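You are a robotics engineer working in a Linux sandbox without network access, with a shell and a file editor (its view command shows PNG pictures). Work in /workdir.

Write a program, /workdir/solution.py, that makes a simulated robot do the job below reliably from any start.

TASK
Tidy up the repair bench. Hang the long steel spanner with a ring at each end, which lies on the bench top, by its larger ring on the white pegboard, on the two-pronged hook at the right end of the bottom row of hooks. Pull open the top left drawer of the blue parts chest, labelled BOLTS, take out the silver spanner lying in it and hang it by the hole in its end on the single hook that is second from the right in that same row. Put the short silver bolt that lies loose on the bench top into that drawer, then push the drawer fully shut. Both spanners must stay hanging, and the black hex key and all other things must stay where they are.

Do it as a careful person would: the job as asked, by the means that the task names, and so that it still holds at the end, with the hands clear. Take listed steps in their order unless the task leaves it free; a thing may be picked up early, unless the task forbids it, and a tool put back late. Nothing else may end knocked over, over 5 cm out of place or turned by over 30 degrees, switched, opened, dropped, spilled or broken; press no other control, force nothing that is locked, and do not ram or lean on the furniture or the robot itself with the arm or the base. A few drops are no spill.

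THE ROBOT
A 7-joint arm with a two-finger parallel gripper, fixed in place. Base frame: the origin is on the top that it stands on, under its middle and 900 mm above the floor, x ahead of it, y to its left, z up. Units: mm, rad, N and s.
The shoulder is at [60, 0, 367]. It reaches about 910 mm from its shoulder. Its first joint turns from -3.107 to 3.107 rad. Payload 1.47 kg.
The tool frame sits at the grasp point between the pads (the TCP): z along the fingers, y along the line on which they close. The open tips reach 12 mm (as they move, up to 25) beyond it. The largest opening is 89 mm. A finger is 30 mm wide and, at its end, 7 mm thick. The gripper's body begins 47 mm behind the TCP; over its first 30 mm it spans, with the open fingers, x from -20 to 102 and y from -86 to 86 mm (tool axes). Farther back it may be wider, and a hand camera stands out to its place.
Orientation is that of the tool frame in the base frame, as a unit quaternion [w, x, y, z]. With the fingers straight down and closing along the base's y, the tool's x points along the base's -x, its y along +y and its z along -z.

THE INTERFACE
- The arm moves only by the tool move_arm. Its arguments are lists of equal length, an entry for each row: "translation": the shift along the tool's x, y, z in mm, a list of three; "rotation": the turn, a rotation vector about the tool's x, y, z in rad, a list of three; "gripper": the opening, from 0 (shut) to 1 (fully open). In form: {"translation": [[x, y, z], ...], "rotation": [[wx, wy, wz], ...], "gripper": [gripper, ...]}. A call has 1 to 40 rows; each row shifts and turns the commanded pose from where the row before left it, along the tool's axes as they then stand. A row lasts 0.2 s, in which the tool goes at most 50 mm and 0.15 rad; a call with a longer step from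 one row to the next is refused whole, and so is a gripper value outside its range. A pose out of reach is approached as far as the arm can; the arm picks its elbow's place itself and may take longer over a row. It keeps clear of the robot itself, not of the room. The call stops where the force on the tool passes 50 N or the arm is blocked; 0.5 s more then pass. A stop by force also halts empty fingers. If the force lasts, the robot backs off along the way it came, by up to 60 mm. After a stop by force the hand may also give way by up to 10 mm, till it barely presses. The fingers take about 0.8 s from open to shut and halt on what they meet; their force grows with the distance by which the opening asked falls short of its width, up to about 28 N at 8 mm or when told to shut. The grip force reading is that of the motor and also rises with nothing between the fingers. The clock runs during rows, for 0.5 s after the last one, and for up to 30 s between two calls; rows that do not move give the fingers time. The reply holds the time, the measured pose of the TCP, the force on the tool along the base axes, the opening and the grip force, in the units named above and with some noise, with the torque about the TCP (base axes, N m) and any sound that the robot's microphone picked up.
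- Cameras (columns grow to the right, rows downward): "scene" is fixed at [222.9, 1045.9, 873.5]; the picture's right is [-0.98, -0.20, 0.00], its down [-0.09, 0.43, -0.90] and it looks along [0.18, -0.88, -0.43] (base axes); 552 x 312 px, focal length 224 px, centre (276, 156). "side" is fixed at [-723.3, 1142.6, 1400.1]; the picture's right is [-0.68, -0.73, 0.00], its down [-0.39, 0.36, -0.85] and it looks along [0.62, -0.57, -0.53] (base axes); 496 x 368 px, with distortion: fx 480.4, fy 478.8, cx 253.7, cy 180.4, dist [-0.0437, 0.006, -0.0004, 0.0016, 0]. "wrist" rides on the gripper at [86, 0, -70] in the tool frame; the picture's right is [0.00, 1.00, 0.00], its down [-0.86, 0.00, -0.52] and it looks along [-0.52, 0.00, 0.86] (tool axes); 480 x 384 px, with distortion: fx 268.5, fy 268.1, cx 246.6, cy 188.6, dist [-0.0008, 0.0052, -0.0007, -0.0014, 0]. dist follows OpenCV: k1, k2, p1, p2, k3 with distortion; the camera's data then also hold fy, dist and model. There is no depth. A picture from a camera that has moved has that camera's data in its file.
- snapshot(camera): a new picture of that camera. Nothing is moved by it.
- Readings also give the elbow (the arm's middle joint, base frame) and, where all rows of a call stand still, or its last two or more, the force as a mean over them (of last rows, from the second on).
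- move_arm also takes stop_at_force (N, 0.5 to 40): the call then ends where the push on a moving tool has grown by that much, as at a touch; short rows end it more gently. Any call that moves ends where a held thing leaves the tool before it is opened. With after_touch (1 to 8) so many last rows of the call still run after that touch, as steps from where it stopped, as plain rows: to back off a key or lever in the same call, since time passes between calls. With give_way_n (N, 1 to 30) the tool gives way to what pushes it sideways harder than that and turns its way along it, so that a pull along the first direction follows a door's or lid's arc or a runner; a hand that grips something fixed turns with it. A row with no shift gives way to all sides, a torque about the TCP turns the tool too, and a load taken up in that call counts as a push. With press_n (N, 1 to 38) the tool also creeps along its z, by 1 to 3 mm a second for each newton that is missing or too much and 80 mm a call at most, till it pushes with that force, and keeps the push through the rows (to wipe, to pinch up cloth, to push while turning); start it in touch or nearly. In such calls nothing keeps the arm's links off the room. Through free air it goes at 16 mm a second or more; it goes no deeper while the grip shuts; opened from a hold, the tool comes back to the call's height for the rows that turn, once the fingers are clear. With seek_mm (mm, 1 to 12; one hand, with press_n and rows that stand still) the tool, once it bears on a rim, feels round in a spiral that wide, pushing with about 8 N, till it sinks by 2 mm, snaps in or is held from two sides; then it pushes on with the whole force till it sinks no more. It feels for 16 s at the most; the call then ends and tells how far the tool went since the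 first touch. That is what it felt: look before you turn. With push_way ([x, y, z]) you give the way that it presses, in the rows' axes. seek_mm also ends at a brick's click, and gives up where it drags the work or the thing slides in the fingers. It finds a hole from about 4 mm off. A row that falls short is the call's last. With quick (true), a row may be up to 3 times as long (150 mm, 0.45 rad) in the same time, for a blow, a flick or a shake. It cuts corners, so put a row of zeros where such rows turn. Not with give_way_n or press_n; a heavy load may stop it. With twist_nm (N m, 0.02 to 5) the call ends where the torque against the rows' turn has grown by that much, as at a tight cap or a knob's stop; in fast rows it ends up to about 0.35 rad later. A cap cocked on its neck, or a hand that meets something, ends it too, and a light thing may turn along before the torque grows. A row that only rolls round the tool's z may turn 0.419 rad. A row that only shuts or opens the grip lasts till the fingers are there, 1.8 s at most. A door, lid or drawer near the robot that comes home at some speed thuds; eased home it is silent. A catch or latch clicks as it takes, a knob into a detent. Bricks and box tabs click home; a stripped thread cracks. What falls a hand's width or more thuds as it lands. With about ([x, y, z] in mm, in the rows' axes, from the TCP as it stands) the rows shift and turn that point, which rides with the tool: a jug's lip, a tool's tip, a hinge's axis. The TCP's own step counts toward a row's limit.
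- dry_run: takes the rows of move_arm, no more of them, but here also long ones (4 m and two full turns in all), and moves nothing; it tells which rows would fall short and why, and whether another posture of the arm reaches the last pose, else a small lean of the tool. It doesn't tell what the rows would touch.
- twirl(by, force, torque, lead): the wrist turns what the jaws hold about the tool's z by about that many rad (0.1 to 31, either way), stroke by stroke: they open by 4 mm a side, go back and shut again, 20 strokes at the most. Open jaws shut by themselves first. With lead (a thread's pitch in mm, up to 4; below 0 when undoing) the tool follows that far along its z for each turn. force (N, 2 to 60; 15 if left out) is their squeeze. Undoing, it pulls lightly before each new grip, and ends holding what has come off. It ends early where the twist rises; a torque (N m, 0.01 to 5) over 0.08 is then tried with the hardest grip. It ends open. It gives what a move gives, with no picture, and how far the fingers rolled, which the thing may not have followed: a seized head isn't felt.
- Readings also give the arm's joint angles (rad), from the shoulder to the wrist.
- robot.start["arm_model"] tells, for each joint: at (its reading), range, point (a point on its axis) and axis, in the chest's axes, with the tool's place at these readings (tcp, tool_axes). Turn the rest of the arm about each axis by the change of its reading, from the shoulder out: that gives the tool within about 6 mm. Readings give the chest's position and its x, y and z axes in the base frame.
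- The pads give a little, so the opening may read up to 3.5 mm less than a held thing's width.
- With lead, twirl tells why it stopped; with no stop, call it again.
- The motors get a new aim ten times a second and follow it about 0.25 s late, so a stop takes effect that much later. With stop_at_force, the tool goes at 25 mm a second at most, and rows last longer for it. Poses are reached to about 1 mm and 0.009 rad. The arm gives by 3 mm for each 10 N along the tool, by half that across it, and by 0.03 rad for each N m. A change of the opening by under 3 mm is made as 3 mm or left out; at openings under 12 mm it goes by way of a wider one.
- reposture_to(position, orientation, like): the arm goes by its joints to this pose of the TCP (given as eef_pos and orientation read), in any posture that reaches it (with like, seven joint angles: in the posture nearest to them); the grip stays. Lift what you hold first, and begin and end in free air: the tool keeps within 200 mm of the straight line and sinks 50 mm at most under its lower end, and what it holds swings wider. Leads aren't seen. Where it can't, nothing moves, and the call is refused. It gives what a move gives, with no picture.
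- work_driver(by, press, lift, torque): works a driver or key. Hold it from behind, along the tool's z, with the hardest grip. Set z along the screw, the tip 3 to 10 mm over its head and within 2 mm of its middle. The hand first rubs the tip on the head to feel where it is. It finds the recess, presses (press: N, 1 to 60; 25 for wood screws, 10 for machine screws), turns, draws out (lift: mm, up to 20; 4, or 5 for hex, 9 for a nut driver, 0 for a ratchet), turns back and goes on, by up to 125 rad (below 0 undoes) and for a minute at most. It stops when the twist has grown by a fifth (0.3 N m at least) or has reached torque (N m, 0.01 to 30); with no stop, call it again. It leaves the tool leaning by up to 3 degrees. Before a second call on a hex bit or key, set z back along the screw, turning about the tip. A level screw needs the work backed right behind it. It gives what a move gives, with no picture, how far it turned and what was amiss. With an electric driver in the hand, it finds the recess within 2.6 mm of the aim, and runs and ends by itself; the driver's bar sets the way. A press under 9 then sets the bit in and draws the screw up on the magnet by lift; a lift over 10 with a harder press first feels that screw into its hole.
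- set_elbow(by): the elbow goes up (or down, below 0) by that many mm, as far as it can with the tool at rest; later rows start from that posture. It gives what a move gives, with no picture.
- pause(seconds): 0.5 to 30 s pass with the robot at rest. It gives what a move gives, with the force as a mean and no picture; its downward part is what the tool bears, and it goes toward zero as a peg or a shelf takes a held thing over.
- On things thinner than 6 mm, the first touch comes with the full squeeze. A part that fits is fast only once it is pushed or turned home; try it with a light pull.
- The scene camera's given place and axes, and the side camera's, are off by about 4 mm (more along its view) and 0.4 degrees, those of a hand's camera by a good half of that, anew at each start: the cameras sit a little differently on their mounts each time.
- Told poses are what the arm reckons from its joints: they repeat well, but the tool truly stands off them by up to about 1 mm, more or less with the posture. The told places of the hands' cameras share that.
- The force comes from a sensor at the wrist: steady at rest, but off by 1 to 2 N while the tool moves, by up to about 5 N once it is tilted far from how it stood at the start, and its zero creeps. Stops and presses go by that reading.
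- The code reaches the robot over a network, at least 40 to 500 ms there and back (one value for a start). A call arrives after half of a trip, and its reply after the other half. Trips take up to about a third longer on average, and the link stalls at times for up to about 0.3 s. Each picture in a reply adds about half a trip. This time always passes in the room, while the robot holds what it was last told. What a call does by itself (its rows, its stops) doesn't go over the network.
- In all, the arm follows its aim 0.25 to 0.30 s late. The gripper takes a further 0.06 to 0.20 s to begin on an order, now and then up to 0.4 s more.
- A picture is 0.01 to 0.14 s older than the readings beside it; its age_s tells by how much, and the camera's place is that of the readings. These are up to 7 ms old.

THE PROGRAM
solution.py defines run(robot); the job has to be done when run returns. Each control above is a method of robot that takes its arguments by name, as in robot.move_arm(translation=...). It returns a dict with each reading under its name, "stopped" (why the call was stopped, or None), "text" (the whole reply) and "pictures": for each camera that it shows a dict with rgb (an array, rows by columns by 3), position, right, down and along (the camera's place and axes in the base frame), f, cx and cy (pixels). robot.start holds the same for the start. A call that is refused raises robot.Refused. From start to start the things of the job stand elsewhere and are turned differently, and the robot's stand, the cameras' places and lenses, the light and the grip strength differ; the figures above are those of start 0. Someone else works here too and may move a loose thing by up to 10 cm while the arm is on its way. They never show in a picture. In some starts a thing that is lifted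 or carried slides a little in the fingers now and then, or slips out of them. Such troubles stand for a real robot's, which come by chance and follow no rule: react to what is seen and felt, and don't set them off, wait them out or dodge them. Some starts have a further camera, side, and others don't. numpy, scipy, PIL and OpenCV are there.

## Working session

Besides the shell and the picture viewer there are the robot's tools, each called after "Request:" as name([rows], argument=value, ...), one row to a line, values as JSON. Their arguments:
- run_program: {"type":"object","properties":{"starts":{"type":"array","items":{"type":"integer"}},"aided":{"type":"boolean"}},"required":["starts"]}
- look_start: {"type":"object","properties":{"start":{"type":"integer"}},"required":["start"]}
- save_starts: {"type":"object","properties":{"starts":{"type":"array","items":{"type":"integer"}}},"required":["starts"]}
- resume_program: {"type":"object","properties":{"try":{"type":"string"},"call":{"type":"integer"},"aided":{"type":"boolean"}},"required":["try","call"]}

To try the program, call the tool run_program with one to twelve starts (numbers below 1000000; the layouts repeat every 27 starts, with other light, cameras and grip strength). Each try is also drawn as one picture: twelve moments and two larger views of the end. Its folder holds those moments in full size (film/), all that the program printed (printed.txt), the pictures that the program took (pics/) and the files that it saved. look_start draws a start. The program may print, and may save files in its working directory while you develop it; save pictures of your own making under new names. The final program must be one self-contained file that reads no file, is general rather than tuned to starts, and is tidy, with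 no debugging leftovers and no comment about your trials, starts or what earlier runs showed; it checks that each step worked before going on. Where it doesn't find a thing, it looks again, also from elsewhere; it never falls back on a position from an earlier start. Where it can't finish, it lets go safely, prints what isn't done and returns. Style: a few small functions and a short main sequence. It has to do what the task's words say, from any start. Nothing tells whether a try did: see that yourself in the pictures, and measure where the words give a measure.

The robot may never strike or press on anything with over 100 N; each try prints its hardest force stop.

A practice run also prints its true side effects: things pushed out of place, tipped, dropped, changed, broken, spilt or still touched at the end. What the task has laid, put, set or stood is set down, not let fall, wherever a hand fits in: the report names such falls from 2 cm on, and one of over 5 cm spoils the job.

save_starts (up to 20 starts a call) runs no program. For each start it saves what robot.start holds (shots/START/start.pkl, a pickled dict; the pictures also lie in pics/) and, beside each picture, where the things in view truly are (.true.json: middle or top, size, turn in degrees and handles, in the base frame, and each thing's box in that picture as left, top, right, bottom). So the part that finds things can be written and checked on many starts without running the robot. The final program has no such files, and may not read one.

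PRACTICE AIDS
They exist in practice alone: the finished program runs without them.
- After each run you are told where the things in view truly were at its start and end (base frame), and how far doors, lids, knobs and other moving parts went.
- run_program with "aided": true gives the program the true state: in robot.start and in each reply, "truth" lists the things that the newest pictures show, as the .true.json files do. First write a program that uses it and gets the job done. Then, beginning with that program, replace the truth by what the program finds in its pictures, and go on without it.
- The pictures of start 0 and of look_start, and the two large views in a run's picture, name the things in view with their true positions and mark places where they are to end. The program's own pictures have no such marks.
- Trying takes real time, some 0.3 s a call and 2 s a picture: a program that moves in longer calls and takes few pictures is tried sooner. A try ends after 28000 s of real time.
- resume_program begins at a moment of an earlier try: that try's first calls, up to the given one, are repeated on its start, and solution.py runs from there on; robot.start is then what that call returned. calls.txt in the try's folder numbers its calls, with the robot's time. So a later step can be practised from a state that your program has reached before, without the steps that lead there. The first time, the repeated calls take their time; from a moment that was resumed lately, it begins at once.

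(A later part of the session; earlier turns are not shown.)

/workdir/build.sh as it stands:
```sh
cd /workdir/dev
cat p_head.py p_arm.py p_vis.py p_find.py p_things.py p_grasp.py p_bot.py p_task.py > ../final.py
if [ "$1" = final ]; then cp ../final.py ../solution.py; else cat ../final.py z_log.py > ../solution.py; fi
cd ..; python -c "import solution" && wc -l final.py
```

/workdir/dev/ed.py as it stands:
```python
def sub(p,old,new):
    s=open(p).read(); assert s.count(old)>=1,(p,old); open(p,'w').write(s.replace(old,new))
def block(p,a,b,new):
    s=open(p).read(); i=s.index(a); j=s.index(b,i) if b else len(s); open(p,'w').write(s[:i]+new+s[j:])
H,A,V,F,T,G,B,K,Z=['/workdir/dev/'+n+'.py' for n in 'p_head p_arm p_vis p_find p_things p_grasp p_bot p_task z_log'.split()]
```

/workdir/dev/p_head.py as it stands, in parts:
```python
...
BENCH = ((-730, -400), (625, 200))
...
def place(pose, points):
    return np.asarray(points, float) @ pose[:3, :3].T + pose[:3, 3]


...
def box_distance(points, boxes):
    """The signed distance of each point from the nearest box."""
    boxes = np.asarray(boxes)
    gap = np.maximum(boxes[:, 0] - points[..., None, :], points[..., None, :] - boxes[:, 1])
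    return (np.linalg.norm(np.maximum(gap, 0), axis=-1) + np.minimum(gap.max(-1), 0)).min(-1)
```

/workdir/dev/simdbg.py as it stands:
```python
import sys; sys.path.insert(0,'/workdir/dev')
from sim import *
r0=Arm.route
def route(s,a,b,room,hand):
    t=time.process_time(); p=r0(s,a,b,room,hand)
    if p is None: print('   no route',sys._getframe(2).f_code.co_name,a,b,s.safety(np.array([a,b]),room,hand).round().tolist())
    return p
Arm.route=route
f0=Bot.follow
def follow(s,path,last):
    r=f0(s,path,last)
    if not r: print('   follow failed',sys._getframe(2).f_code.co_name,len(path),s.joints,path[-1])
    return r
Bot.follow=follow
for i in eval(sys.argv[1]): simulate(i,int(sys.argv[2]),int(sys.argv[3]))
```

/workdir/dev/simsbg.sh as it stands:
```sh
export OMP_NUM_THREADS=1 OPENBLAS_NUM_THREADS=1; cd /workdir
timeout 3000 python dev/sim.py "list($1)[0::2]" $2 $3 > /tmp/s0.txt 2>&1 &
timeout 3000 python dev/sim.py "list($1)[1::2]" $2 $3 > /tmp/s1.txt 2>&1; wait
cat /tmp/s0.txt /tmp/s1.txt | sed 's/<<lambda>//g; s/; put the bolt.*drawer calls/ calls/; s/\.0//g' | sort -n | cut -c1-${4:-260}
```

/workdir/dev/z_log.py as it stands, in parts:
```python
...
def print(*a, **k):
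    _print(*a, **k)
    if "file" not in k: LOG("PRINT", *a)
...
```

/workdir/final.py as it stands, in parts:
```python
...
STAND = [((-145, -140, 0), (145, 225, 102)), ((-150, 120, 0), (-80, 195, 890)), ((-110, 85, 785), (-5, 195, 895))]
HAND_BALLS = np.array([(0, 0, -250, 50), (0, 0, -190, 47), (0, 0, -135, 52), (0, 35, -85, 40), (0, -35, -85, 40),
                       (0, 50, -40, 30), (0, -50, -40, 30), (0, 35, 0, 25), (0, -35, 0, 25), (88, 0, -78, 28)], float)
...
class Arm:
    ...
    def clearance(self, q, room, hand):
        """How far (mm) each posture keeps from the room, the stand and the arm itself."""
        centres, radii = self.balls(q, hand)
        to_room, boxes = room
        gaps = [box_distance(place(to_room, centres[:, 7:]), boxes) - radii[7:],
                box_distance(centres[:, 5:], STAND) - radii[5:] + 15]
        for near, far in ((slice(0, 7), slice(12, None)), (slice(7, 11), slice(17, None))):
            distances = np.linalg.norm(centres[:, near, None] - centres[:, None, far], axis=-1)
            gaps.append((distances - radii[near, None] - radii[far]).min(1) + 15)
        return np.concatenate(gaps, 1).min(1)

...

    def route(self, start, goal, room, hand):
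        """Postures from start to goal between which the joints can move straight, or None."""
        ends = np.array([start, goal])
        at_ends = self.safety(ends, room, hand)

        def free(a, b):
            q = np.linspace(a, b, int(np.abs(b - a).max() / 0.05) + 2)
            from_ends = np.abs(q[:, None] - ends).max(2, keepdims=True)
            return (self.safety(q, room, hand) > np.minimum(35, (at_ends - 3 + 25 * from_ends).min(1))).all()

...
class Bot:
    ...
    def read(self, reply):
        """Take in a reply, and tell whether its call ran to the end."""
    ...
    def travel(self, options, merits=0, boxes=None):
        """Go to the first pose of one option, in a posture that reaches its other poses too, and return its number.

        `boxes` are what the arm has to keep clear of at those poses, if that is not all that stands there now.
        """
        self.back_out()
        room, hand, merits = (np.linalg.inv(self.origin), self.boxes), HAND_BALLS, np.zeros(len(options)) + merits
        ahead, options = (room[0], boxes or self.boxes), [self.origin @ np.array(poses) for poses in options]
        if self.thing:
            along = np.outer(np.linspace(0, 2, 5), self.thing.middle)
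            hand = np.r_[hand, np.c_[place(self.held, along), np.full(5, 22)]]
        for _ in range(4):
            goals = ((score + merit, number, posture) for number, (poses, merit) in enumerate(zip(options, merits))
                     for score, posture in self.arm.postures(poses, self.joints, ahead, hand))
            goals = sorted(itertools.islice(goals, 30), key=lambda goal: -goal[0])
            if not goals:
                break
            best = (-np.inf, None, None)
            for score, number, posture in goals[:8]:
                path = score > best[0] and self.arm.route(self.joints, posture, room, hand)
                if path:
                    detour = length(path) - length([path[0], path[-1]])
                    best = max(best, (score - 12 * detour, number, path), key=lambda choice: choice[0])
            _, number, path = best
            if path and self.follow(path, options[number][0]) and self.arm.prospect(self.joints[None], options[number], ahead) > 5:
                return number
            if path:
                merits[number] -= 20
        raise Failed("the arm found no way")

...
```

```bash
cd /workdir && python - <<'E'
exec(open('/workdir/dev/ed.py').read())
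sub(A,'''        """How far (mm) each posture keeps from the room, the stand and the arm itself."""''','''        """How far (mm) each posture keeps from the room, the stand and the arm itself, and a load from the bench's edge."""''')
sub(A,'''                box_distance(centres[:, 5:], STAND) - radii[5:] + 15]
''','''                box_distance(centres[:, 5:], STAND) - radii[5:] + 15,
                place(to_room, centres[:, 15 + len(HAND_BALLS):])[..., 1] - BENCH[0][1]]
''')
E
sh build.sh; export OMP_NUM_THREADS=1 OPENBLAS_NUM_THREADS=1; (timeout 550 python dev/simdbg.py '[1,15]' 0 0 > /tmp/a.txt 2>&1 &  timeout 550 python dev/simdbg.py '[9,11,21,22]' 0 0 > /tmp/b.txt 2>&1; wait); cat /tmp/a.txt /tmp/b.txt | cut -c1-260
```

```text
1258 final.py
   follow failed look_at 2 [ 1.05 -1.32 -0.08  2.77  0.97  0.67 -1.51] [ 0.2  -1.22 -0.07  2.74  0.28  1.56 -1.39]
   no route head_for [ 2.93  0.31 -1.89  2.72  0.55  0.59 -2.14] [ 2.45  0.35 -2.11  1.89  0.3   1.44 -1.3 ] [[24.0, 530.0], [39.0, 253.0]]
   no route head_for [ 2.93  0.31 -1.89  2.72  0.55  0.59 -2.14] [ 2.44  0.35 -2.11  1.89  0.3   1.44 -1.31] [[24.0, 530.0], [39.0, 253.0]]
   no route head_for [ 2.93  0.31 -1.89  2.72  0.55  0.59 -2.14] [ 2.47  0.34 -2.12  1.89  0.29  1.44 -1.29] [[24.0, 530.0], [39.0, 254.0]]
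   no route head_for [ 2.93  0.31 -1.89  2.72  0.55  0.59 -2.14] [ 2.31  0.42 -2.03  1.88  0.38  1.47 -0.85] [[24.0, 530.0], [40.0, 245.0]]
   no route head_for [ 2.93  0.31 -1.89  2.72  0.55  0.59 -2.14] [ 2.31  0.42 -2.03  1.88  0.38  1.47 -0.85] [[24.0, 530.0], [40.0, 246.0]]
   no route head_for [ 2.93  0.31 -1.89  2.72  0.55  0.59 -2.14] [ 2.31  0.42 -2.03  1.88  0.37  1.47 -0.85] [[24.0, 530.0], [40.0, 246.0]]
   no route head_for [ 2.93  0.31 -1.89  2.72  0.55  0.59 -2.14] [ 2.43  0.33 -2.06  1.87  0.3   1.44 -1.27] [[24.0, 530.0], [35.0, 253.0]]
   no route head_for [ 2.93  0.31 -1.89  2.72  0.55  0.59 -2.14] [ 2.42  0.34 -2.06  1.87  0.3   1.44 -1.27] [[24.0, 530.0], [35.0, 253.0]]
   no route head_for [ 2.93  0.31 -1.89  2.72  0.55  0.59 -2.14] [ 2.45  0.35 -2.11  1.89  0.3   1.44 -1.3 ] [[24.0, 530.0], [39.0, 253.0]]
   no route head_for [ 2.93  0.31 -1.89  2.72  0.55  0.59 -2.14] [ 2.45  0.35 -2.11  1.89  0.3   1.44 -1.3 ] [[24.0, 530.0], [39.0, 253.0]]
   no route head_for [ 2.93  0.31 -1.89  2.72  0.55  0.59 -2.14] [ 2.44  0.35 -2.11  1.89  0.3   1.44 -1.31] [[24.0, 530.0], [39.0, 253.0]]
   no route head_for [ 2.93  0.31 -1.89  2.72  0.55  0.59 -2.14] [ 2.31  0.42 -2.03  1.88  0.38  1.47 -0.85] [[24.0, 530.0], [40.0, 245.0]]
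   no route head_for [ 2.93  0.31 -1.89  2.72  0.55  0.59 -2.14] [ 2.3   0.42 -2.03  1.88  0.38  1.47 -0.85] [[24.0, 530.0], [40.0, 245.0]]
   no route head_for [ 2.93  0.31 -1.89  2.72  0.55  0.59 -2.14] [ 2.31  0.42 -2.03  1.88  0.37  1.47 -0.84] [[24.0, 530.0], [40.0, 246.0]]
   no route head_for [ 2.93  0.31 -1.89  2.72  0.55  0.59 -2.14] [ 2.43  0.33 -2.06  1.87  0.3   1.44 -1.27] [[24.0, 530.0], [35.0, 253.0]]
   no route head_for [ 2.93  0.31 -1.89  2.72  0.55  0.59 -2.14] [ 2.42  0.34 -2.06  1.87  0.3   1.44 -1.27] [[24.0, 530.0], [35.0, 253.0]]
   no route head_for [ 2.93  0.31 -1.89  2.72  0.55  0.59 -2.14] [ 2.44  0.35 -2.11  1.89  0.3   1.44 -1.31] [[24.0, 530.0], [39.0, 253.0]]
   no route head_for [ 2.93  0.31 -1.89  2.72  0.55  0.59 -2.14] [ 2.46  0.34 -2.12  1.89  0.29  1.44 -1.3 ] [[24.0, 530.0], [39.0, 254.0]]
   no route head_for [ 2.93  0.31 -1.89  2.72  0.55  0.59 -2.14] [ 2.43  0.36 -2.1   1.89  0.31  1.44 -1.31] [[24.0, 530.0], [39.0, 252.0]]
   no route head_for [ 2.93  0.31 -1.89  2.72  0.55  0.59 -2.14] [ 2.3   0.42 -2.03  1.88  0.38  1.47 -0.85] [[24.0, 530.0], [40.0, 245.0]]
   no route head_for [ 2.93  0.31 -1.89  2.72  0.55  0.59 -2.14] [ 2.3   0.43 -2.03  1.88  0.38  1.47 -0.85] [[24.0, 530.0], [40.0, 245.0]]
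   no route head_for [ 2.93  0.31 -1.89  2.72  0.55  0.59 -2.14] [ 2.29  0.43 -2.02  1.88  0.39  1.47 -0.86] [[24.0, 530.0], [40.0, 244.0]]
   no route head_for [ 2.93  0.31 -1.89  2.72  0.55  0.59 -2.14] [ 2.43  0.33 -2.07  1.87  0.3   1.44 -1.27] [[24.0, 530.0], [35.0, 253.0]]
   no route head_for [ 2.93  0.31 -1.89  2.72  0.55  0.59 -2.14] [ 2.43  0.33 -2.06  1.87  0.3   1.44 -1.27] [[24.0, 530.0], [35.0, 253.0]]
   no route head_for [ 2.93  0.31 -1.89  2.72  0.55  0.59 -2.14] [ 2.45  0.35 -2.11  1.89  0.3   1.44 -1.3 ] [[24.0, 530.0], [39.0, 253.0]]
   no route head_for [ 2.93  0.31 -1.89  2.72  0.55  0.59 -2.14] [ 2.44  0.35 -2.11  1.89  0.3   1.44 -1.31] [[24.0, 530.0], [39.0, 253.0]]
   no route head_for [ 2.93  0.31 -1.89  2.72  0.55  0.59 -2.14] [ 2.42  0.36 -2.1   1.89  0.32  1.45 -1.31] [[24.0, 530.0], [39.0, 252.0]]
   no route head_for [ 2.93  0.31 -1.89  2.72  0.55  0.59 -2.14] [ 2.3   0.42 -2.03  1.88  0.38  1.47 -0.85] [[24.0, 530.0], [40.0, 245.0]]
   no route head_for [ 2.93  0.31 -1.89  2.72  0.55  0.59 -2.14] [ 2.3   0.43 -2.03  1.88  0.38  1.47 -0.85] [[24.0, 530.0], [40.0, 245.0]]
   no route head_for [ 2.93  0.31 -1.89  2.72  0.55  0.59 -2.14] [ 2.29  0.43 -2.02  1.88  0.39  1.47 -0.86] [[24.0, 530.0], [40.0, 244.0]]
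   no route head_for [ 2.93  0.31 -1.89  2.72  0.55  0.59 -2.14] [ 2.43  0.33 -2.06  1.87  0.3   1.44 -1.27] [[24.0, 530.0], [35.0, 253.0]]
   no route head_for [ 2.93  0.31 -1.89  2.72  0.55  0.59 -2.14] [ 2.43  0.34 -2.06  1.87  0.3   1.44 -1.27] [[24.0, 530.0], [35.0, 253.0]]
   no route head_for [ 2.93  0.31 -1.89  2.72  0.55  0.59 -2.14] [ 2.44  0.35 -2.11  1.89  0.3   1.44 -1.3 ] [[24.0, 530.0], [39.0, 253.0]]
   no route head_for [ 2.93  0.31 -1.89  2.72  0.55  0.59 -2.14] [ 2.44  0.35 -2.11  1.89  0.3   1.44 -1.31] [[24.0, 530.0], [39.0, 253.0]]
   no route head_for [ 2.93  0.31 -1.89  2.72  0.55  0.59 -2.14] [ 2.44  0.36 -2.1   1.89  0.31  1.44 -1.31] [[24.0, 530.0], [39.0, 252.0]]
   no route head_for [ 2.93  0.31 -1.89  2.72  0.55  0.59 -2.14] [ 2.3   0.42 -2.03  1.88  0.38  1.47 -0.85] [[24.0, 530.0], [40.0, 245.0]]
   no route head_for [ 2.93  0.31 -1.89  2.72  0.55  0.59 -2.14] [ 2.29  0.43 -2.02  1.88  0.39  1.47 -0.86] [[24.0, 530.0], [40.0, 244.0]]
   no route head_for [ 2.93  0.31 -1.89  2.72  0.55  0.59 -2.14] [ 2.32  0.41 -2.04  1.88  0.37  1.46 -0.84] [[24.0, 530.0], [40.0, 247.0]]
   no route head_for [ 2.93  0.31 -1.89  2.72  0.55  0.59 -2.14] [ 2.43  0.33 -2.07  1.87  0.29  1.44 -1.27] [[24.0, 530.0], [35.0, 254.0]]
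   no route head_for [ 2.93  0.31 -1.89  2.72  0.55  0.59 -2.14] [ 2.43  0.33 -2.06  1.87  0.3   1.44 -1.27] [[24.0, 530.0], [35.0, 253.0]]
   no route head_for [ 2.93  0.31 -1.89  2.72  0.55  0.59 -2.14] [ 2.45  0.35 -2.11  1.89  0.3   1.44 -1.3 ] [[24.0, 530.0], [39.0, 253.0]]
   no route head_for [ 2.93  0.31 -1.89  2.72  0.55  0.59 -2.14] [ 2.44  0.35 -2.11  1.89  0.3   1.44 -1.3 ] [[24.0, 530.0], [39.0, 253.0]]
   no route head_for [ 2.93  0.31 -1.89  2.72  0.55  0.59 -2.14] [ 2.44  0.35 -2.11  1.89  0.3   1.44 -1.31] [[24.0, 530.0], [39.0, 253.0]]
   no route head_for [ 2.93  0.31 -1.89  2.72  0.55  0.59 -2.14] [ 2.32  0.41 -2.03  1.88  0.37  1.46 -0.84] [[24.0, 530.0], [40.0, 246.0]]
   no route head_for [ 2.93  0.31 -1.89  2.72  0.55  0.59 -2.14] [ 2.29  0.43 -2.02  1.88  0.39  1.47 -0.86] [[24.0, 530.0], [40.0, 244.0]]
   no route head_for [ 2.93  0.31 -1.89  2.72  0.55  0.59 -2.14] [ 2.34  0.4  -2.04  1.88  0.35  1.46 -0.83] [[24.0, 530.0], [40.0, 248.0]]
   no route head_for [ 2.93  0.31 -1.89  2.72  0.55  0.59 -2.14] [ 2.43  0.33 -2.06  1.87  0.3   1.44 -1.27] [[24.0, 530.0], [35.0, 253.0]]
   no route head_for [ 2.93  0.31 -1.89  2.72  0.55  0.59 -2.14] [ 2.42  0.34 -2.06  1.87  0.3   1.44 -1.27] [[24.0, 530.0], [35.0, 253.0]]
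   no route head_for [ 2.93  0.31 -1.89  2.72  0.55  0.59 -2.14] [ 2.44  0.35 -2.11  1.89  0.3   1.44 -1.31] [[24.0, 530.0], [39.0, 253.0]]
   no route head_for [ 2.93  0.31 -1.89  2.72  0.55  0.59 -2.14] [ 2.45  0.35 -2.12  1.89  0.3   1.44 -1.3 ] [[24.0, 530.0], [39.0, 253.0]]
   no route head_for [ 2.93  0.31 -1.89  2.72  0.55  0.59 -2.14] [ 2.43  0.36 -2.1   1.89  0.31  1.44 -1.31] [[24.0, 530.0], [39.0, 252.0]]
   no route head_for [ 2.93  0.31 -1.89  2.72  0.55  0.59 -2.14] [ 2.31  0.42 -2.03  1.88  0.37  1.47 -0.84] [[24.0, 530.0], [40.0, 246.0]]
   no route head_for [ 2.93  0.31 -1.89  2.72  0.55  0.59 -2.14] [ 2.31  0.41 -2.03  1.88  0.37  1.47 -0.84] [[24.0, 530.0], [40.0, 246.0]]
   no route head_for [ 2.93  0.31 -1.89  2.72  0.55  0.59 -2.14] [ 2.29  0.43 -2.02  1.88  0.39  1.47 -0.86] [[24.0, 530.0], [40.0, 244.0]]
   no route head_for [ 2.93  0.31 -1.89  2.72  0.55  0.59 -2.14] [ 2.43  0.33 -2.07  1.87  0.29  1.44 -1.27] [[24.0, 530.0], [35.0, 254.0]]
   no route head_for [ 2.93  0.31 -1.89  2.72  0.55  0.59 -2.14] [ 2.43  0.33 -2.06  1.87  0.3   1.44 -1.27] [[24.0, 530.0], [35.0, 253.0]]
   no route head_for [ 2.93  0.31 -1.89  2.72  0.55  0.59 -2.14] [ 2.45  0.35 -2.11  1.89  0.3   1.44 -1.3 ] [[24.0, 530.0], [39.0, 253.0]]
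   no route head_for [ 2.93  0.31 -1.89  2.72  0.55  0.59 -2.14] [ 2.44  0.35 -2.11  1.89  0.3   1.44 -1.31] [[24.0, 530.0], [39.0, 253.0]]
   no route head_for [ 2.93  0.31 -1.89  2.72  0.55  0.59 -2.14] [ 2.45  0.35 -2.12  1.89  0.3   1.44 -1.3 ] [[24.0, 530.0], [39.0, 253.0]]
   no route head_for [ 2.93  0.31 -1.89  2.72  0.55  0.59 -2.14] [ 2.31  0.42 -2.03  1.88  0.38  1.47 -0.85] [[24.0, 530.0], [40.0, 245.0]]
   no route head_for [ 2.93  0.31 -1.89  2.72  0.55  0.59 -2.14] [ 2.3   0.42 -2.03  1.88  0.38  1.47 -0.85] [[24.0, 530.0], [40.0, 245.0]]
   no route head_for [ 2.93  0.31 -1.89  2.72  0.55  0.59 -2.14] [ 2.3   0.43 -2.03  1.88  0.38  1.47 -0.85] [[24.0, 530.0], [40.0, 245.0]]
   no route head_for [ 2.93  0.31 -1.89  2.72  0.55  0.59 -2.14] [ 2.43  0.33 -2.06  1.87  0.3   1.44 -1.27] [[24.0, 530.0], [35.0, 253.0]]
   no route head_for [ 2.93  0.31 -1.89  2.72  0.55  0.59 -2.14] [ 2.43  0.34 -2.06  1.87  0.3   1.44 -1.27] [[24.0, 530.0], [35.0, 253.0]]
   no route head_for [ 2.93  0.31 -1.89  2.72  0.55  0.59 -2.14] [ 2.45  0.35 -2.11  1.89  0.3   1.44 -1.3 ] [[24.0, 530.0], [39.0, 253.0]]
   no route head_for [ 2.93  0.31 -1.89  2.72  0.55  0.59 -2.14] [ 2.44  0.35 -2.11  1.89  0.3   1.44 -1.3 ] [[24.0, 530.0], [39.0, 253.0]]
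   no route head_for [ 2.93  0.31 -1.89  2.72  0.55  0.59 -2.14] [ 2.44  0.35 -2.11  1.89  0.3   1.44 -1.31] [[24.0, 530.0], [39.0, 253.0]]
   no route head_for [ 2.93  0.31 -1.89  2.72  0.55  0.59 -2.14] [ 2.3   0.42 -2.03  1.88  0.38  1.47 -0.85] [[24.0, 530.0], [40.0, 245.0]]
   no route head_for [ 2.93  0.31 -1.89  2.72  0.55  0.59 -2.14] [ 2.3   0.43 -2.03  1.88  0.38  1.47 -0.85] [[24.0, 530.0], [40.0, 245.0]]
   no route head_for [ 2.93  0.31 -1.89  2.72  0.55  0.59 -2.14] [ 2.29  0.43 -2.02  1.88  0.39  1.47 -0.86] [[24.0, 530.0], [40.0, 244.0]]
   no route head_for [ 2.93  0.31 -1.89  2.72  0.55  0.59 -2.14] [ 2.43  0.33 -2.06  1.87  0.3   1.44 -1.27] [[24.0, 530.0], [35.0, 253.0]]
   no route head_for [ 2.93  0.31 -1.89  2.72  0.55  0.59 -2.14] [ 2.43  0.33 -2.06  1.87  0.3   1.44 -1.27] [[24.0, 530.0], [35.0, 253.0]]
   no route head_for [ 2.93  0.31 -1.89  2.72  0.55  0.59 -2.14] [ 2.45  0.35 -2.11  1.89  0.3   1.44 -1.3 ] [[24.0, 530.0], [39.0, 253.0]]
   no route head_for [ 2.93  0.31 -1.89  2.72  0.55  0.59 -2.14] [ 2.44  0.35 -2.11  1.89  0.3   1.44 -1.31] [[24.0, 530.0], [39.0, 253.0]]
   no route head_for [ 2.93  0.31 -1.89  2.72  0.55  0.59 -2.14] [ 2.44  0.35 -2.11  1.89  0.3   1.44 -1.31] [[24.0, 530.0], [39.0, 253.0]]
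   no route head_for [ 2.93  0.31 -1.89  2.72  0.55  0.59 -2.14] [ 2.29  0.43 -2.02  1.88  0.39  1.47 -0.86] [[24.0, 530.0], [40.0, 244.0]]
   no route head_for [ 2.93  0.31 -1.89  2.72  0.55  0.59 -2.14] [ 2.29  0.43 -2.02  1.88  0.39  1.47 -0.86] [[24.0, 530.0], [40.0, 244.0]]
   no route head_for [ 2.93  0.31 -1.89  2.72  0.55  0.59 -2.14] [ 2.29  0.43 -2.02  1.88  0.39  1.47 -0.86] [[24.0, 530.0], [40.0, 244.0]]
   no route head_for [ 2.93  0.31 -1.89  2.72  0.55  0.59 -2.14] [ 2.43  0.33 -2.06  1.87  0.3   1.44 -1.27] [[24.0, 530.0], [35.0, 253.0]]
   no route head_for [ 2.93  0.31 -1.89  2.72  0.55  0.59 -2.14] [ 2.43  0.34 -2.06  1.87  0.3   1.44 -1.27] [[24.0, 530.0], [35.0, 253.0]]
   no route head_for [ 2.93  0.31 -1.89  2.72  0.55  0.59 -2.14] [ 2.45  0.35 -2.11  1.89  0.3   1.44 -1.3 ] [[24.0, 530.0], [39.0, 253.0]]
   no route head_for [ 2.93  0.31 -1.89  2.72  0.55  0.59 -2.14] [ 2.44  0.35 -2.11  1.89  0.3   1.44 -1.31] [[24.0, 530.0], [39.0, 253.0]]
   no route head_for [ 2.93  0.31 -1.89  2.72  0.55  0.59 -2.14] [ 2.47  0.34 -2.13  1.89  0.29  1.44 -1.29] [[24.0, 530.0], [39.0, 254.0]]
   no route head_for [ 2.93  0.31 -1.89  2.72  0.55  0.59 -2.14] [ 2.31  0.42 -2.03  1.88  0.37  1.47 -0.85] [[24.0, 530.0], [40.0, 246.0]]
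   no route head_for [ 2.93  0.31 -1.89  2.72  0.55  0.59 -2.14] [ 2.29  0.43 -2.02  1.88  0.39  1.47 -0.86] [[24.0, 530.0], [40.0, 244.0]]
   no route head_for [ 2.93  0.31 -1.89  2.72  0.55  0.59 -2.14] [ 2.32  0.41 -2.03  1.88  0.37  1.46 -0.84] [[24.0, 530.0], [40.0, 246.0]]
   no route head_for [ 2.93  0.31 -1.89  2.72  0.55  0.59 -2.14] [ 2.43  0.33 -2.06  1.87  0.3   1.44 -1.27] [[24.0, 530.0], [35.0, 253.0]]
   no route head_for [ 2.93  0.31 -1.89  2.72  0.55  0.59 -2.14] [ 2.43  0.33 -2.06  1.87  0.3   1.44 -1.27] [[24.0, 530.0], [35.0, 253.0]]
   no route head_for [ 2.93  0.31 -1.89  2.72  0.55  0.59 -2.14] [ 2.45  0.35 -2.11  1.89  0.3   1.44 -1.3 ] [[24.0, 530.0], [39.0, 253.0]]
   no route head_for [ 2.93  0.31 -1.89  2.72  0.55  0.59 -2.14] [ 2.44  0.35 -2.11  1.89  0.3   1.44 -1.31] [[24.0, 530.0], [39.0, 253.0]]
   no route head_for [ 2.93  0.31 -1.89  2.72  0.55  0.59 -2.14] [ 2.44  0.35 -2.11  1.89  0.3   1.44 -1.31] [[24.0, 530.0], [39.0, 253.0]]
   no route head_for [ 2.93  0.31 -1.89  2.72  0.55  0.59 -2.14] [ 2.3   0.42 -2.03  1.88  0.38  1.47 -0.85] [[24.0, 530.0], [40.0, 245.0]]
   no route head_for [ 2.93  0.31 -1.89  2.72  0.55  0.59 -2.14] [ 2.31  0.42 -2.03  1.88  0.37  1.47 -0.85] [[24.0, 530.0], [40.0, 246.0]]
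   no route head_for [ 2.93  0.31 -1.89  2.72  0.55  0.59 -2.14] [ 2.29  0.43 -2.02  1.88  0.39  1.47 -0.86] [[24.0, 530.0], [40.0, 244.0]]
   no route head_for [ 2.93  0.31 -1.89  2.72  0.55  0.59 -2.14] [ 2.43  0.33 -2.07  1.87  0.29  1.44 -1.27] [[24.0, 530.0], [35.0, 254.0]]
   no route head_for [ 2.93  0.31 -1.89  2.72  0.55  0.59 -2.14] [ 2.43  0.33 -2.06  1.87  0.3   1.44 -1.27] [[24.0, 530.0], [35.0, 253.0]]
   no route look_at [ 2.93  0.31 -1.89  2.72  0.55  0.59 -2.14] [ 2.71 -1.46 -0.79  2.27 -0.7   2.36 -2.53] [[24.0, 530.0], [69.0, 86.0]]
   no route look_at [ 2.93  0.31 -1.89  2.72  0.55  0.59 -2.14] [ 0.89 -1.39 -0.41  2.75 -0.15  1.52 -0.83] [[24.0, 530.0], [73.0, 119.0]]
   no route look_at [ 2.93  0.31 -1.89  2.72  0.55  0.59 -2.14] [ 0.99 -1.43 -0.45  2.74 -0.23  1.54 -0.73] [[24.0, 530.0], [73.0, 105.0]]
   no route look_at [ 2.93  0.31 -1.89  2.72  0.55  0.59 -2.14] [ 1.   -1.43 -0.45  2.74 -0.23  1.54 -0.73] [[24.0, 530.0], [73.0, 104.0]]
   no route look_at [ 2.93  0.31 -1.89  2.72  0.55  0.59 -2.14] [ 1.92 -0.9  -0.82  2.29 -0.42  1.85 -2.56] [[24.0, 530.0], [56.0, 229.0]]
   no route look_at [ 2.93  0.31 -1.89  2.72  0.55  0.59 -2.14] [ 1.83 -0.83 -0.78  2.3  -0.38  1.82 -2.64] [[24.0, 530.0], [56.0, 244.0]]
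   no route look_at [ 2.93  0.31 -1.89  2.72  0.55  0.59 -2.14] [ 1.77 -0.79 -0.75  2.3  -0.35  1.8  -2.68] [[24.0, 530.0], [56.0, 252.0]]
   no route look_at [ 2.93  0.31 -1.89  2.72  0.55  0.59 -2.14] [ 2.48 -1.25 -0.81  2.31 -0.66  2.17 -2.76] [[24.0, 530.0], [69.0, 146.0]]
   no route look_at [ 2.93  0.31 -1.89  2.72  0.55  0.59 -2.14] [ 2.55 -1.31 -0.81  2.3  -0.68  2.23 -2.69] [[24.0, 530.0], [69.0, 127.0]]
   no route look_at [ 2.93  0.31 -1.89  2.72  0.55  0.59 -2.14] [ 0.92 -1.4  -0.42  2.74 -0.18  1.52 -0.8 ] [[24.0, 530.0], [73.0, 114.0]]
   no route look_at [ 2.93  0.31 -1.89  2.72  0.55  0.59 -2.14] [ 0.92 -1.4  -0.42  2.74 -0.17  1.52 -0.8 ] [[24.0, 530.0], [73.0, 115.0]]
   no route look_at [ 2.93  0.31 -1.89  2.72  0.55  0.59 -2.14] [ 0.95 -1.41 -0.43  2.74 -0.19  1.53 -0.77] [[24.0, 530.0], [73.0, 111.0]]
   no route look_at [ 2.93  0.31 -1.89  2.72  0.55  0.59 -2.14] [ 2.51 -1.27 -0.81  2.3  -0.67  2.19 -2.74] [[24.0, 530.0], [69.0, 139.0]]
   no route look_at [ 2.93  0.31 -1.89  2.72  0.55  0.59 -2.14] [ 2.5  -1.26 -0.81  2.3  -0.66  2.18 -2.75] [[24.0, 530.0], [69.0, 141.0]]
   no route look_at [ 2.93  0.31 -1.89  2.72  0.55  0.59 -2.14] [ 1.87 -0.85 -0.8   2.29 -0.4   1.83 -2.61] [[24.0, 530.0], [56.0, 238.0]]
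   no route look_at [ 2.93  0.31 -1.89  2.72  0.55  0.59 -2.14] [ 1.92 -0.9  -0.82  2.29 -0.42  1.85 -2.56] [[24.0, 530.0], [56.0, 228.0]]
   no route look_at [ 2.93  0.31 -1.89  2.72  0.55  0.59 -2.14] [ 2.63 -1.39 -0.8   2.28 -0.69  2.29 -2.61] [[24.0, 530.0], [69.0, 107.0]]
   no route look_at [ 2.93  0.31 -1.89  2.72  0.55  0.59 -2.14] [ 0.96 -1.42 -0.44  2.74 -0.2   1.53 -0.76] [[24.0, 530.0], [73.0, 109.0]]
   no route look_at [ 2.93  0.31 -1.89  2.72  0.55  0.59 -2.14] [ 0.87 -1.38 -0.41  2.75 -0.15  1.51 -0.84] [[24.0, 530.0], [73.0, 120.0]]
   no route look_at [ 2.93  0.31 -1.89  2.72  0.55  0.59 -2.14] [ 1.   -1.44 -0.46  2.74 -0.23  1.54 -0.72] [[24.0, 530.0], [73.0, 103.0]]
   no route look_at [ 2.93  0.31 -1.89  2.72  0.55  0.59 -2.14] [ 1.9  -0.88 -0.81  2.29 -0.41  1.85 -2.58] [[24.0, 530.0], [56.0, 232.0]]
   no route look_at [ 2.93  0.31 -1.89  2.72  0.55  0.59 -2.14] [ 1.96 -0.93 -0.83  2.29 -0.44  1.87 -2.53] [[24.0, 530.0], [56.0, 222.0]]
   no route look_at [ 2.93  0.31 -1.89  2.72  0.55  0.59 -2.14] [ 1.97 -0.93 -0.84  2.29 -0.44  1.87 -2.52] [[24.0, 530.0], [56.0, 220.0]]
   no route look_at [ 2.93  0.31 -1.89  2.72  0.55  0.59 -2.14] [ 2.77 -1.51 -0.77  2.26 -0.7   2.4  -2.47] [[24.0, 530.0], [69.0, 72.0]]
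   no route look_at [ 2.93  0.31 -1.89  2.72  0.55  0.59 -2.14] [ 2.55 -1.31 -0.81  2.3  -0.68  2.23 -2.7 ] [[24.0, 530.0], [69.0, 128.0]]
   no route look_at [ 2.93  0.31 -1.89  2.72  0.55  0.59 -2.14] [ 2.54 -1.3  -0.81  2.3  -0.67  2.21 -2.71] [[24.0, 530.0], [69.0, 132.0]]
   no route look_at [ 2.93  0.31 -1.89  2.72  0.55  0.59 -2.14] [ 2.54 -1.3  -0.81  2.3  -0.67  2.21 -2.71] [[24.0, 530.0], [69.0, 132.0]]
   no route look_at [ 2.93  0.31 -1.89  2.72  0.55  0.59 -2.14] [ 0.92 -1.4  -0.42  2.74 -0.18  1.52 -0.8 ] [[24.0, 530.0], [73.0, 115.0]]
   no route look_at [ 2.93  0.31 -1.89  2.72  0.55  0.59 -2.14] [ 0.95 -1.41 -0.44  2.74 -0.2   1.53 -0.77] [[24.0, 530.0], [73.0, 110.0]]
   no route look_at [ 2.93  0.31 -1.89  2.72  0.55  0.59 -2.14] [ 0.82 -1.36 -0.38  2.75 -0.11  1.51 -0.88] [[24.0, 530.0], [73.0, 126.0]]
   no route look_at [ 2.93  0.31 -1.89  2.72  0.55  0.59 -2.14] [ 1.9  -0.88 -0.81  2.29 -0.41  1.85 -2.58] [[24.0, 530.0], [56.0, 231.0]]
1 0 base [-331.0, -281.0] OK calls 152 rep 38 t 317 cpu 168 clr (10, 'box stand ball 7', 'grip<straddle<pick_up<stow_bolt') {'r': -252, 's': -119, 'b': -310} the arm found no way @travel<head_for<set_down<stow_boltx3
   no route aim_at_hook [ 0.79 -1.36 -0.76  1.93 -0.47  2.19 -1.4 ] [-2.06 -0.8   0.29  2.47  1.06  1.73 -1.86] [[90.0, 19.0], [73.0, 174.0]]
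   no route aim_at_hook [ 0.79 -1.36 -0.76  1.93 -0.47  2.19 -1.4 ] [-2.18 -0.82  0.36  2.46  1.09  1.8  -1.9 ] [[90.0, 19.0], [73.0, 169.0]]
   no route aim_at_hook [ 0.79 -1.36 -0.76  1.93 -0.47  2.19 -1.4 ] [-2.23 -0.84  0.38  2.46  1.11  1.83 -1.91] [[90.0, 19.0], [73.0, 166.0]]
   no route aim_at_hook [ 0.79 -1.36 -0.76  1.93 -0.47  2.19 -1.4 ] [-1.85 -1.06  0.2   2.63  1.03  1.51 -1.24] [[90.0, 19.0], [73.0, 120.0]]
   no route aim_at_hook [ 0.79 -1.36 -0.76  1.93 -0.47  2.19 -1.4 ] [-1.82 -1.05  0.19  2.63  1.02  1.49 -1.23] [[90.0, 19.0], [73.0, 121.0]]
   no route aim_at_hook [ 0.79 -1.36 -0.76  1.93 -0.47  2.19 -1.4 ] [-1.97 -1.08  0.25  2.62  1.08  1.59 -1.28] [[90.0, 19.0], [73.0, 114.0]]
   no route aim_at_hook [ 0.79 -1.36 -0.76  1.93 -0.47  2.19 -1.4 ] [-2.07 -1.1   0.19  2.57  0.95  2.12 -2.25] [[90.0, 19.0], [63.0, 109.0]]
   no route aim_at_hook [ 0.79 -1.36 -0.76  1.93 -0.47  2.19 -1.4 ] [-2.19 -1.12  0.24  2.56  0.97  2.2  -2.31] [[90.0, 19.0], [59.0, 104.0]]
   no route aim_at_hook [ 0.79 -1.36 -0.76  1.93 -0.47  2.19 -1.4 ] [-2.08 -0.8   0.3   2.47  1.06  1.74 -1.87] [[90.0, 19.0], [73.0, 173.0]]
   no route aim_at_hook [ 0.79 -1.36 -0.76  1.93 -0.47  2.19 -1.4 ] [-2.17 -0.82  0.35  2.46  1.09  1.8  -1.9 ] [[90.0, 19.0], [73.0, 169.0]]
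   no route aim_at_hook [ 0.79 -1.36 -0.76  1.93 -0.47  2.19 -1.4 ] [-2.   -1.08  0.26  2.62  1.09  1.62 -1.29] [[90.0, 19.0], [73.0, 113.0]]
   no route aim_at_hook [ 0.79 -1.36 -0.76  1.93 -0.47  2.19 -1.4 ] [-2.05 -1.09  0.28  2.61  1.11  1.65 -1.3 ] [[90.0, 19.0], [73.0, 110.0]]
   no route aim_at_hook [ 0.79 -1.36 -0.76  1.93 -0.47  2.19 -1.4 ] [-2.04 -1.1   0.18  2.57  0.95  2.1  -2.24] [[90.0, 19.0], [65.0, 110.0]]
15 0 base [-331.0, -281.0] OK calls 122 rep 27 t 252 cpu 41 clr (13, 'self', 'move<go<back_out<travel') {'r': -252, 's': -144, 'b': -259}
   no route aim_at_hook [ 0.74 -1.31 -0.79  1.94 -0.45  2.16 -1.46] [-1.91 -1.06  0.22  2.62  1.06  1.55 -1.26] [[90.0, 32.0], [73.0, 118.0]]
   no route aim_at_hook [ 0.74 -1.31 -0.79  1.94 -0.45  2.16 -1.46] [-1.98 -1.08  0.25  2.62  1.08  1.6  -1.28] [[90.0, 32.0], [73.0, 114.0]]
   no route aim_at_hook [ 0.74 -1.31 -0.79  1.94 -0.45  2.16 -1.46] [-1.99 -1.08  0.25  2.62  1.09  1.6  -1.28] [[90.0, 32.0], [73.0, 114.0]]
   no route aim_at_hook [ 0.74 -1.31 -0.79  1.94 -0.45  2.16 -1.46] [-2.09 -1.1   0.2   2.57  0.96  2.13 -2.26] [[90.0, 32.0], [63.0, 109.0]]
   no route head_for [-2.02 -1.35  0.17  2.77  0.48  1.58 -1.15] [ 0.36 -1.53 -1.41  2.87 -1.4   1.58 -1.83] [[69.0, 132.0], [61.0, 265.0]]
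   no route head_for [-2.02 -1.35  0.17  2.77  0.48  1.58 -1.15] [ 0.35 -1.49 -1.4   2.87 -1.38  1.53 -1.84] [[69.0, 132.0], [61.0, 280.0]]
   no route head_for [-2.02 -1.35  0.17  2.77  0.48  1.58 -1.15] [ 0.34 -1.46 -1.4   2.87 -1.38  1.51 -1.84] [[69.0, 132.0], [61.0, 286.0]]
   no route head_for [-2.02 -1.35  0.17  2.77  0.48  1.58 -1.15] [ 0.22 -0.99 -1.3   2.9  -1.16  1.07  1.18] [[69.0, 132.0], [29.0, 418.0]]
   no route head_for [-2.02 -1.35  0.17  2.77  0.48  1.58 -1.15] [ 0.23 -1.02 -1.31  2.9  -1.18  1.1   1.19] [[69.0, 132.0], [29.0, 412.0]]
   no route head_for [-2.02 -1.35  0.17  2.77  0.48  1.58 -1.15] [ 0.38 -1.7  -1.42  2.87 -1.46  1.73 -1.81] [[69.0, 132.0], [60.0, 217.0]]
   no route head_for [-2.02 -1.35  0.17  2.77  0.48  1.58 -1.15] [ 0.29 -1.23 -1.36  2.88 -1.28  1.29  1.25] [[69.0, 132.0], [29.0, 355.0]]
   no route head_for [-2.02 -1.35  0.17  2.77  0.48  1.58 -1.15] [ 0.38 -1.65 -1.41  2.87 -1.44  1.69 -1.82] [[69.0, 132.0], [60.0, 232.0]]
   no route head_for [-2.02 -1.35  0.17  2.77  0.48  1.58 -1.15] [ 0.4  -1.79 -1.42  2.86 -1.49  1.82 -1.81] [[69.0, 132.0], [59.0, 190.0]]
   no route head_for [-2.02 -1.35  0.17  2.77  0.48  1.58 -1.15] [ 0.4  -1.79 -1.42  2.86 -1.49  1.82 -1.8 ] [[69.0, 132.0], [59.0, 189.0]]
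   no route head_for [-2.02 -1.35  0.17  2.77  0.48  1.58 -1.15] [ 0.35 -1.52 -1.4   2.87 -1.4   1.57 -1.83] [[69.0, 132.0], [61.0, 270.0]]
   no route head_for [-2.02 -1.35  0.17  2.77  0.48  1.58 -1.15] [ 0.23 -1.02 -1.31  2.9  -1.18  1.09  1.19] [[69.0, 132.0], [29.0, 412.0]]
   no route head_for [-2.02 -1.35  0.17  2.77  0.48  1.58 -1.15] [ 0.23 -1.03 -1.31  2.9  -1.19  1.11  1.19] [[69.0, 132.0], [29.0, 408.0]]
   no route head_for [-2.02 -1.35  0.17  2.77  0.48  1.58 -1.15] [ 0.36 -1.54 -1.41  2.87 -1.4   1.59 -1.83] [[69.0, 132.0], [61.0, 263.0]]
   no route head_for [-2.02 -1.35  0.17  2.77  0.48  1.58 -1.15] [ 0.4  -1.81 -1.42  2.86 -1.49  1.84 -1.8 ] [[69.0, 132.0], [59.0, 184.0]]
   no route head_for [ 0.24 -1.04 -1.32  2.9  -1.19  1.12  1.2 ] [ 0.45 -0.62 -1.27  1.78 -0.59  1.57  1.86] [[29.0, 406.0], [40.0, 216.0]]
   no route head_for [ 0.24 -1.04 -1.32  2.9  -1.19  1.12  1.2 ] [ 0.45 -0.62 -1.27  1.78 -0.59  1.58  1.87] [[29.0, 406.0], [40.0, 216.0]]
   no route head_for [ 0.24 -1.04 -1.32  2.9  -1.19  1.12  1.2 ] [ 0.41 -0.5  -1.31  1.77 -0.49  1.52  2.31] [[29.0, 406.0], [39.0, 231.0]]
   no route head_for [ 0.24 -1.04 -1.32  2.9  -1.19  1.12  1.2 ] [ 0.42 -0.52 -1.31  1.77 -0.5   1.52  2.32] [[29.0, 406.0], [39.0, 230.0]]
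   no route head_for [ 0.24 -1.04 -1.32  2.9  -1.19  1.12  1.2 ] [ 0.42 -0.52 -1.31  1.77 -0.5   1.53  2.32] [[29.0, 406.0], [39.0, 229.0]]
   no route head_for [ 0.24 -1.04 -1.32  2.9  -1.19  1.12  1.2 ] [ 0.49 -0.61 -1.29  1.76 -0.58  1.57  1.88] [[29.0, 406.0], [35.0, 217.0]]
   no route head_for [ 0.24 -1.04 -1.32  2.9  -1.19  1.12  1.2 ] [ 0.5  -0.62 -1.29  1.76 -0.59  1.58  1.89] [[29.0, 406.0], [35.0, 216.0]]
9 0 base [-331.0, -281.0] OK calls 137 rep 29 t 284 cpu 58 clr (18, 'box 3 ball 17', 'move<go<back_out<take_deeply') {'r': -252, 's': -130, 'b': -71} rakex1
   no route aim_at_hook [ 0.79 -1.36 -0.76  1.93 -0.47  2.19 -1.4 ] [-2.11 -0.8   0.32  2.47  1.07  1.76 -1.88] [[90.0, 19.0], [73.0, 172.0]]
   no route aim_at_hook [ 0.79 -1.36 -0.76  1.93 -0.47  2.19 -1.4 ] [-2.31 -0.86  0.42  2.45  1.13  1.89 -1.93] [[90.0, 19.0], [73.0, 161.0]]
   no route aim_at_hook [ 0.79 -1.36 -0.76  1.93 -0.47  2.19 -1.4 ] [-1.85 -1.06  0.2   2.63  1.03  1.51 -1.24] [[90.0, 19.0], [73.0, 120.0]]
   no route aim_at_hook [ 0.79 -1.36 -0.76  1.93 -0.47  2.19 -1.4 ] [-1.96 -1.07  0.25  2.62  1.08  1.59 -1.28] [[90.0, 19.0], [73.0, 115.0]]
   no route aim_at_hook [ 0.79 -1.36 -0.76  1.93 -0.47  2.19 -1.4 ] [-2.08 -1.1   0.2   2.57  0.96  2.13 -2.26] [[90.0, 19.0], [63.0, 109.0]]
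   no route aim_at_hook [ 0.79 -1.36 -0.76  1.93 -0.47  2.19 -1.4 ] [-2.23 -1.13  0.25  2.55  0.98  2.23 -2.33] [[90.0, 19.0], [58.0, 102.0]]
11 0 base [-331.0, -281.0] OK calls 134 rep 32 t 281 cpu 38 clr (18, 'box 3 ball 17', 'move<take_deeply<hang<<lambda>') {'r': -252, 's': -158, 'b': -292}
   no route head_for [ 0.63 -1.06 -1.3   2.88 -1.03  1.31 -2.47] [ 0.69 -0.54 -0.96  2.02 -0.26  1.34 -0.96] [[16.0, 402.0], [46.0, 235.0]]
   no route head_for [ 0.63 -1.06 -1.3   2.88 -1.03  1.31 -2.47] [ 0.7  -0.55 -0.97  2.02 -0.28  1.34 -0.95] [[16.0, 402.0], [46.0, 234.0]]
   no route head_for [ 0.63 -1.06 -1.3   2.88 -1.03  1.31 -2.47] [ 0.68 -0.53 -0.96  2.02 -0.25  1.34 -0.97] [[16.0, 402.0], [46.0, 237.0]]
   no route head_for [ 0.63 -1.06 -1.3   2.88 -1.03  1.31 -2.47] [ 1.02 -0.56 -1.2   1.86 -0.31  1.48 -1.42] [[16.0, 402.0], [43.0, 227.0]]
   no route head_for [ 0.63 -1.06 -1.3   2.88 -1.03  1.31 -2.47] [ 1.03 -0.56 -1.2   1.86 -0.32  1.48 -1.41] [[16.0, 402.0], [43.0, 226.0]]
21 0 base [-331.0, -280.0] OK calls 122 rep 23 t 258 cpu 49 clr (11, 'box 6 ball 15', 'move<go<back_out<travel') {'r': -252, 's': -99, 'b': -182}
   no route aim_at_hook [ 0.75 -1.33 -0.78  1.93 -0.46  2.17 -1.44] [-2.07 -1.1   0.19  2.57  0.95  2.12 -2.25] [[90.0, 28.0], [64.0, 110.0]]
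   no route aim_at_hook [ 0.75 -1.33 -0.78  1.93 -0.46  2.17 -1.44] [-2.16 -1.12  0.23  2.56  0.97  2.19 -2.3 ] [[90.0, 28.0], [60.0, 106.0]]
   no route aim_at_hook [ 0.75 -1.33 -0.78  1.93 -0.46  2.17 -1.44] [-2.35 -1.15  0.29  2.54  0.99  2.32 -2.39] [[90.0, 28.0], [55.0, 95.0]]
   no route aim_at_hook [ 0.75 -1.33 -0.78  1.93 -0.46  2.17 -1.44] [-1.81 -1.05  0.18  2.63  1.01  1.47 -1.22] [[90.0, 28.0], [73.0, 122.0]]
   no route aim_at_hook [ 0.75 -1.33 -0.78  1.93 -0.46  2.17 -1.44] [-1.84 -1.38  0.    2.73  0.93  1.92 -1.56] [[90.0, 28.0], [56.0, 40.0]]
22 0 base [-331.0, -281.0] OK calls 135 rep 31 t 280 cpu 36 clr (18, 'box 3 ball 17', 'move<go<back_out<take_deeply') {'r': -252, 's': -220, 'b': -279}
```

```bash
cd /workdir && python - <<'E'
exec(open('/workdir/dev/ed.py').read())
sub(A,'''    def route(self, start, goal, room, hand):
        """Postures from start to goal between which the joints can move straight, or None."""''','''    def route(self, start, goal, room, hand, margin):
        """Postures from start to goal between which the joints can move straight and keep the margin, or None."""''')
sub(A,'np.minimum(35, (at_ends','np.minimum(margin, (at_ends')
sub(B,'''        for _ in range(4):
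            goals = ((score''','''        for margin in (35, 30, 24, 16):
            goals = ((score''')
sub(B,'posture, room, hand)\n                if path:','posture, room, hand, margin)\n                if path:')
sub('/workdir/dev/simdbg.py','''def route(s,a,b,room,hand):
    t=time.process_time(); p=r0(s,a,b,room,hand)
    if p is None: print(''','''seen=set()
def route(s,a,b,room,hand,m):
    t=time.process_time(); p=r0(s,a,b,room,hand,m); key=(tuple(a.round(2)),m)
    if p is None and key not in seen: seen.add(key); print(m,''')
E
sh build.sh; export OMP_NUM_THREADS=1 OPENBLAS_NUM_THREADS=1; timeout 550 python dev/simdbg.py '[1]' 0 0 2>&1 | cut -c1-240 | tail; (sh dev/simsbg.sh 'range(27)' 1 1 > /tmp/sim11.txt 2>&1 &)
```

```text
1258 final.py
   follow failed look_at 2 [ 1.05 -1.32 -0.08  2.77  0.97  0.67 -1.51] [ 0.2  -1.22 -0.07  2.74  0.28  1.56 -1.39]
35    no route head_for [ 2.93  0.31 -1.89  2.72  0.55  0.59 -2.14] [ 2.45  0.35 -2.11  1.89  0.3   1.44 -1.3 ] [[24.0, 530.0], [39.0, 253.0]]
30    no route head_for [ 2.93  0.31 -1.89  2.72  0.55  0.59 -2.14] [ 2.45  0.35 -2.11  1.89  0.3   1.44 -1.3 ] [[24.0, 530.0], [39.0, 253.0]]
24    no route head_for [ 2.93  0.31 -1.89  2.72  0.55  0.59 -2.14] [ 2.44  0.35 -2.11  1.89  0.3   1.44 -1.31] [[24.0, 530.0], [39.0, 253.0]]
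16    no route head_for [ 2.93  0.31 -1.89  2.72  0.55  0.59 -2.14] [ 2.45  0.35 -2.11  1.89  0.3   1.44 -1.3 ] [[24.0, 530.0], [39.0, 253.0]]
1 0 base [-331.0, -281.0] OK calls 137 rep 31 t 290 cpu 68 clr (10, 'box stand ball 7', 'grip<straddle<pick_up<stow_bolt') {'r': -252, 's': -119, 'b': -260}
```

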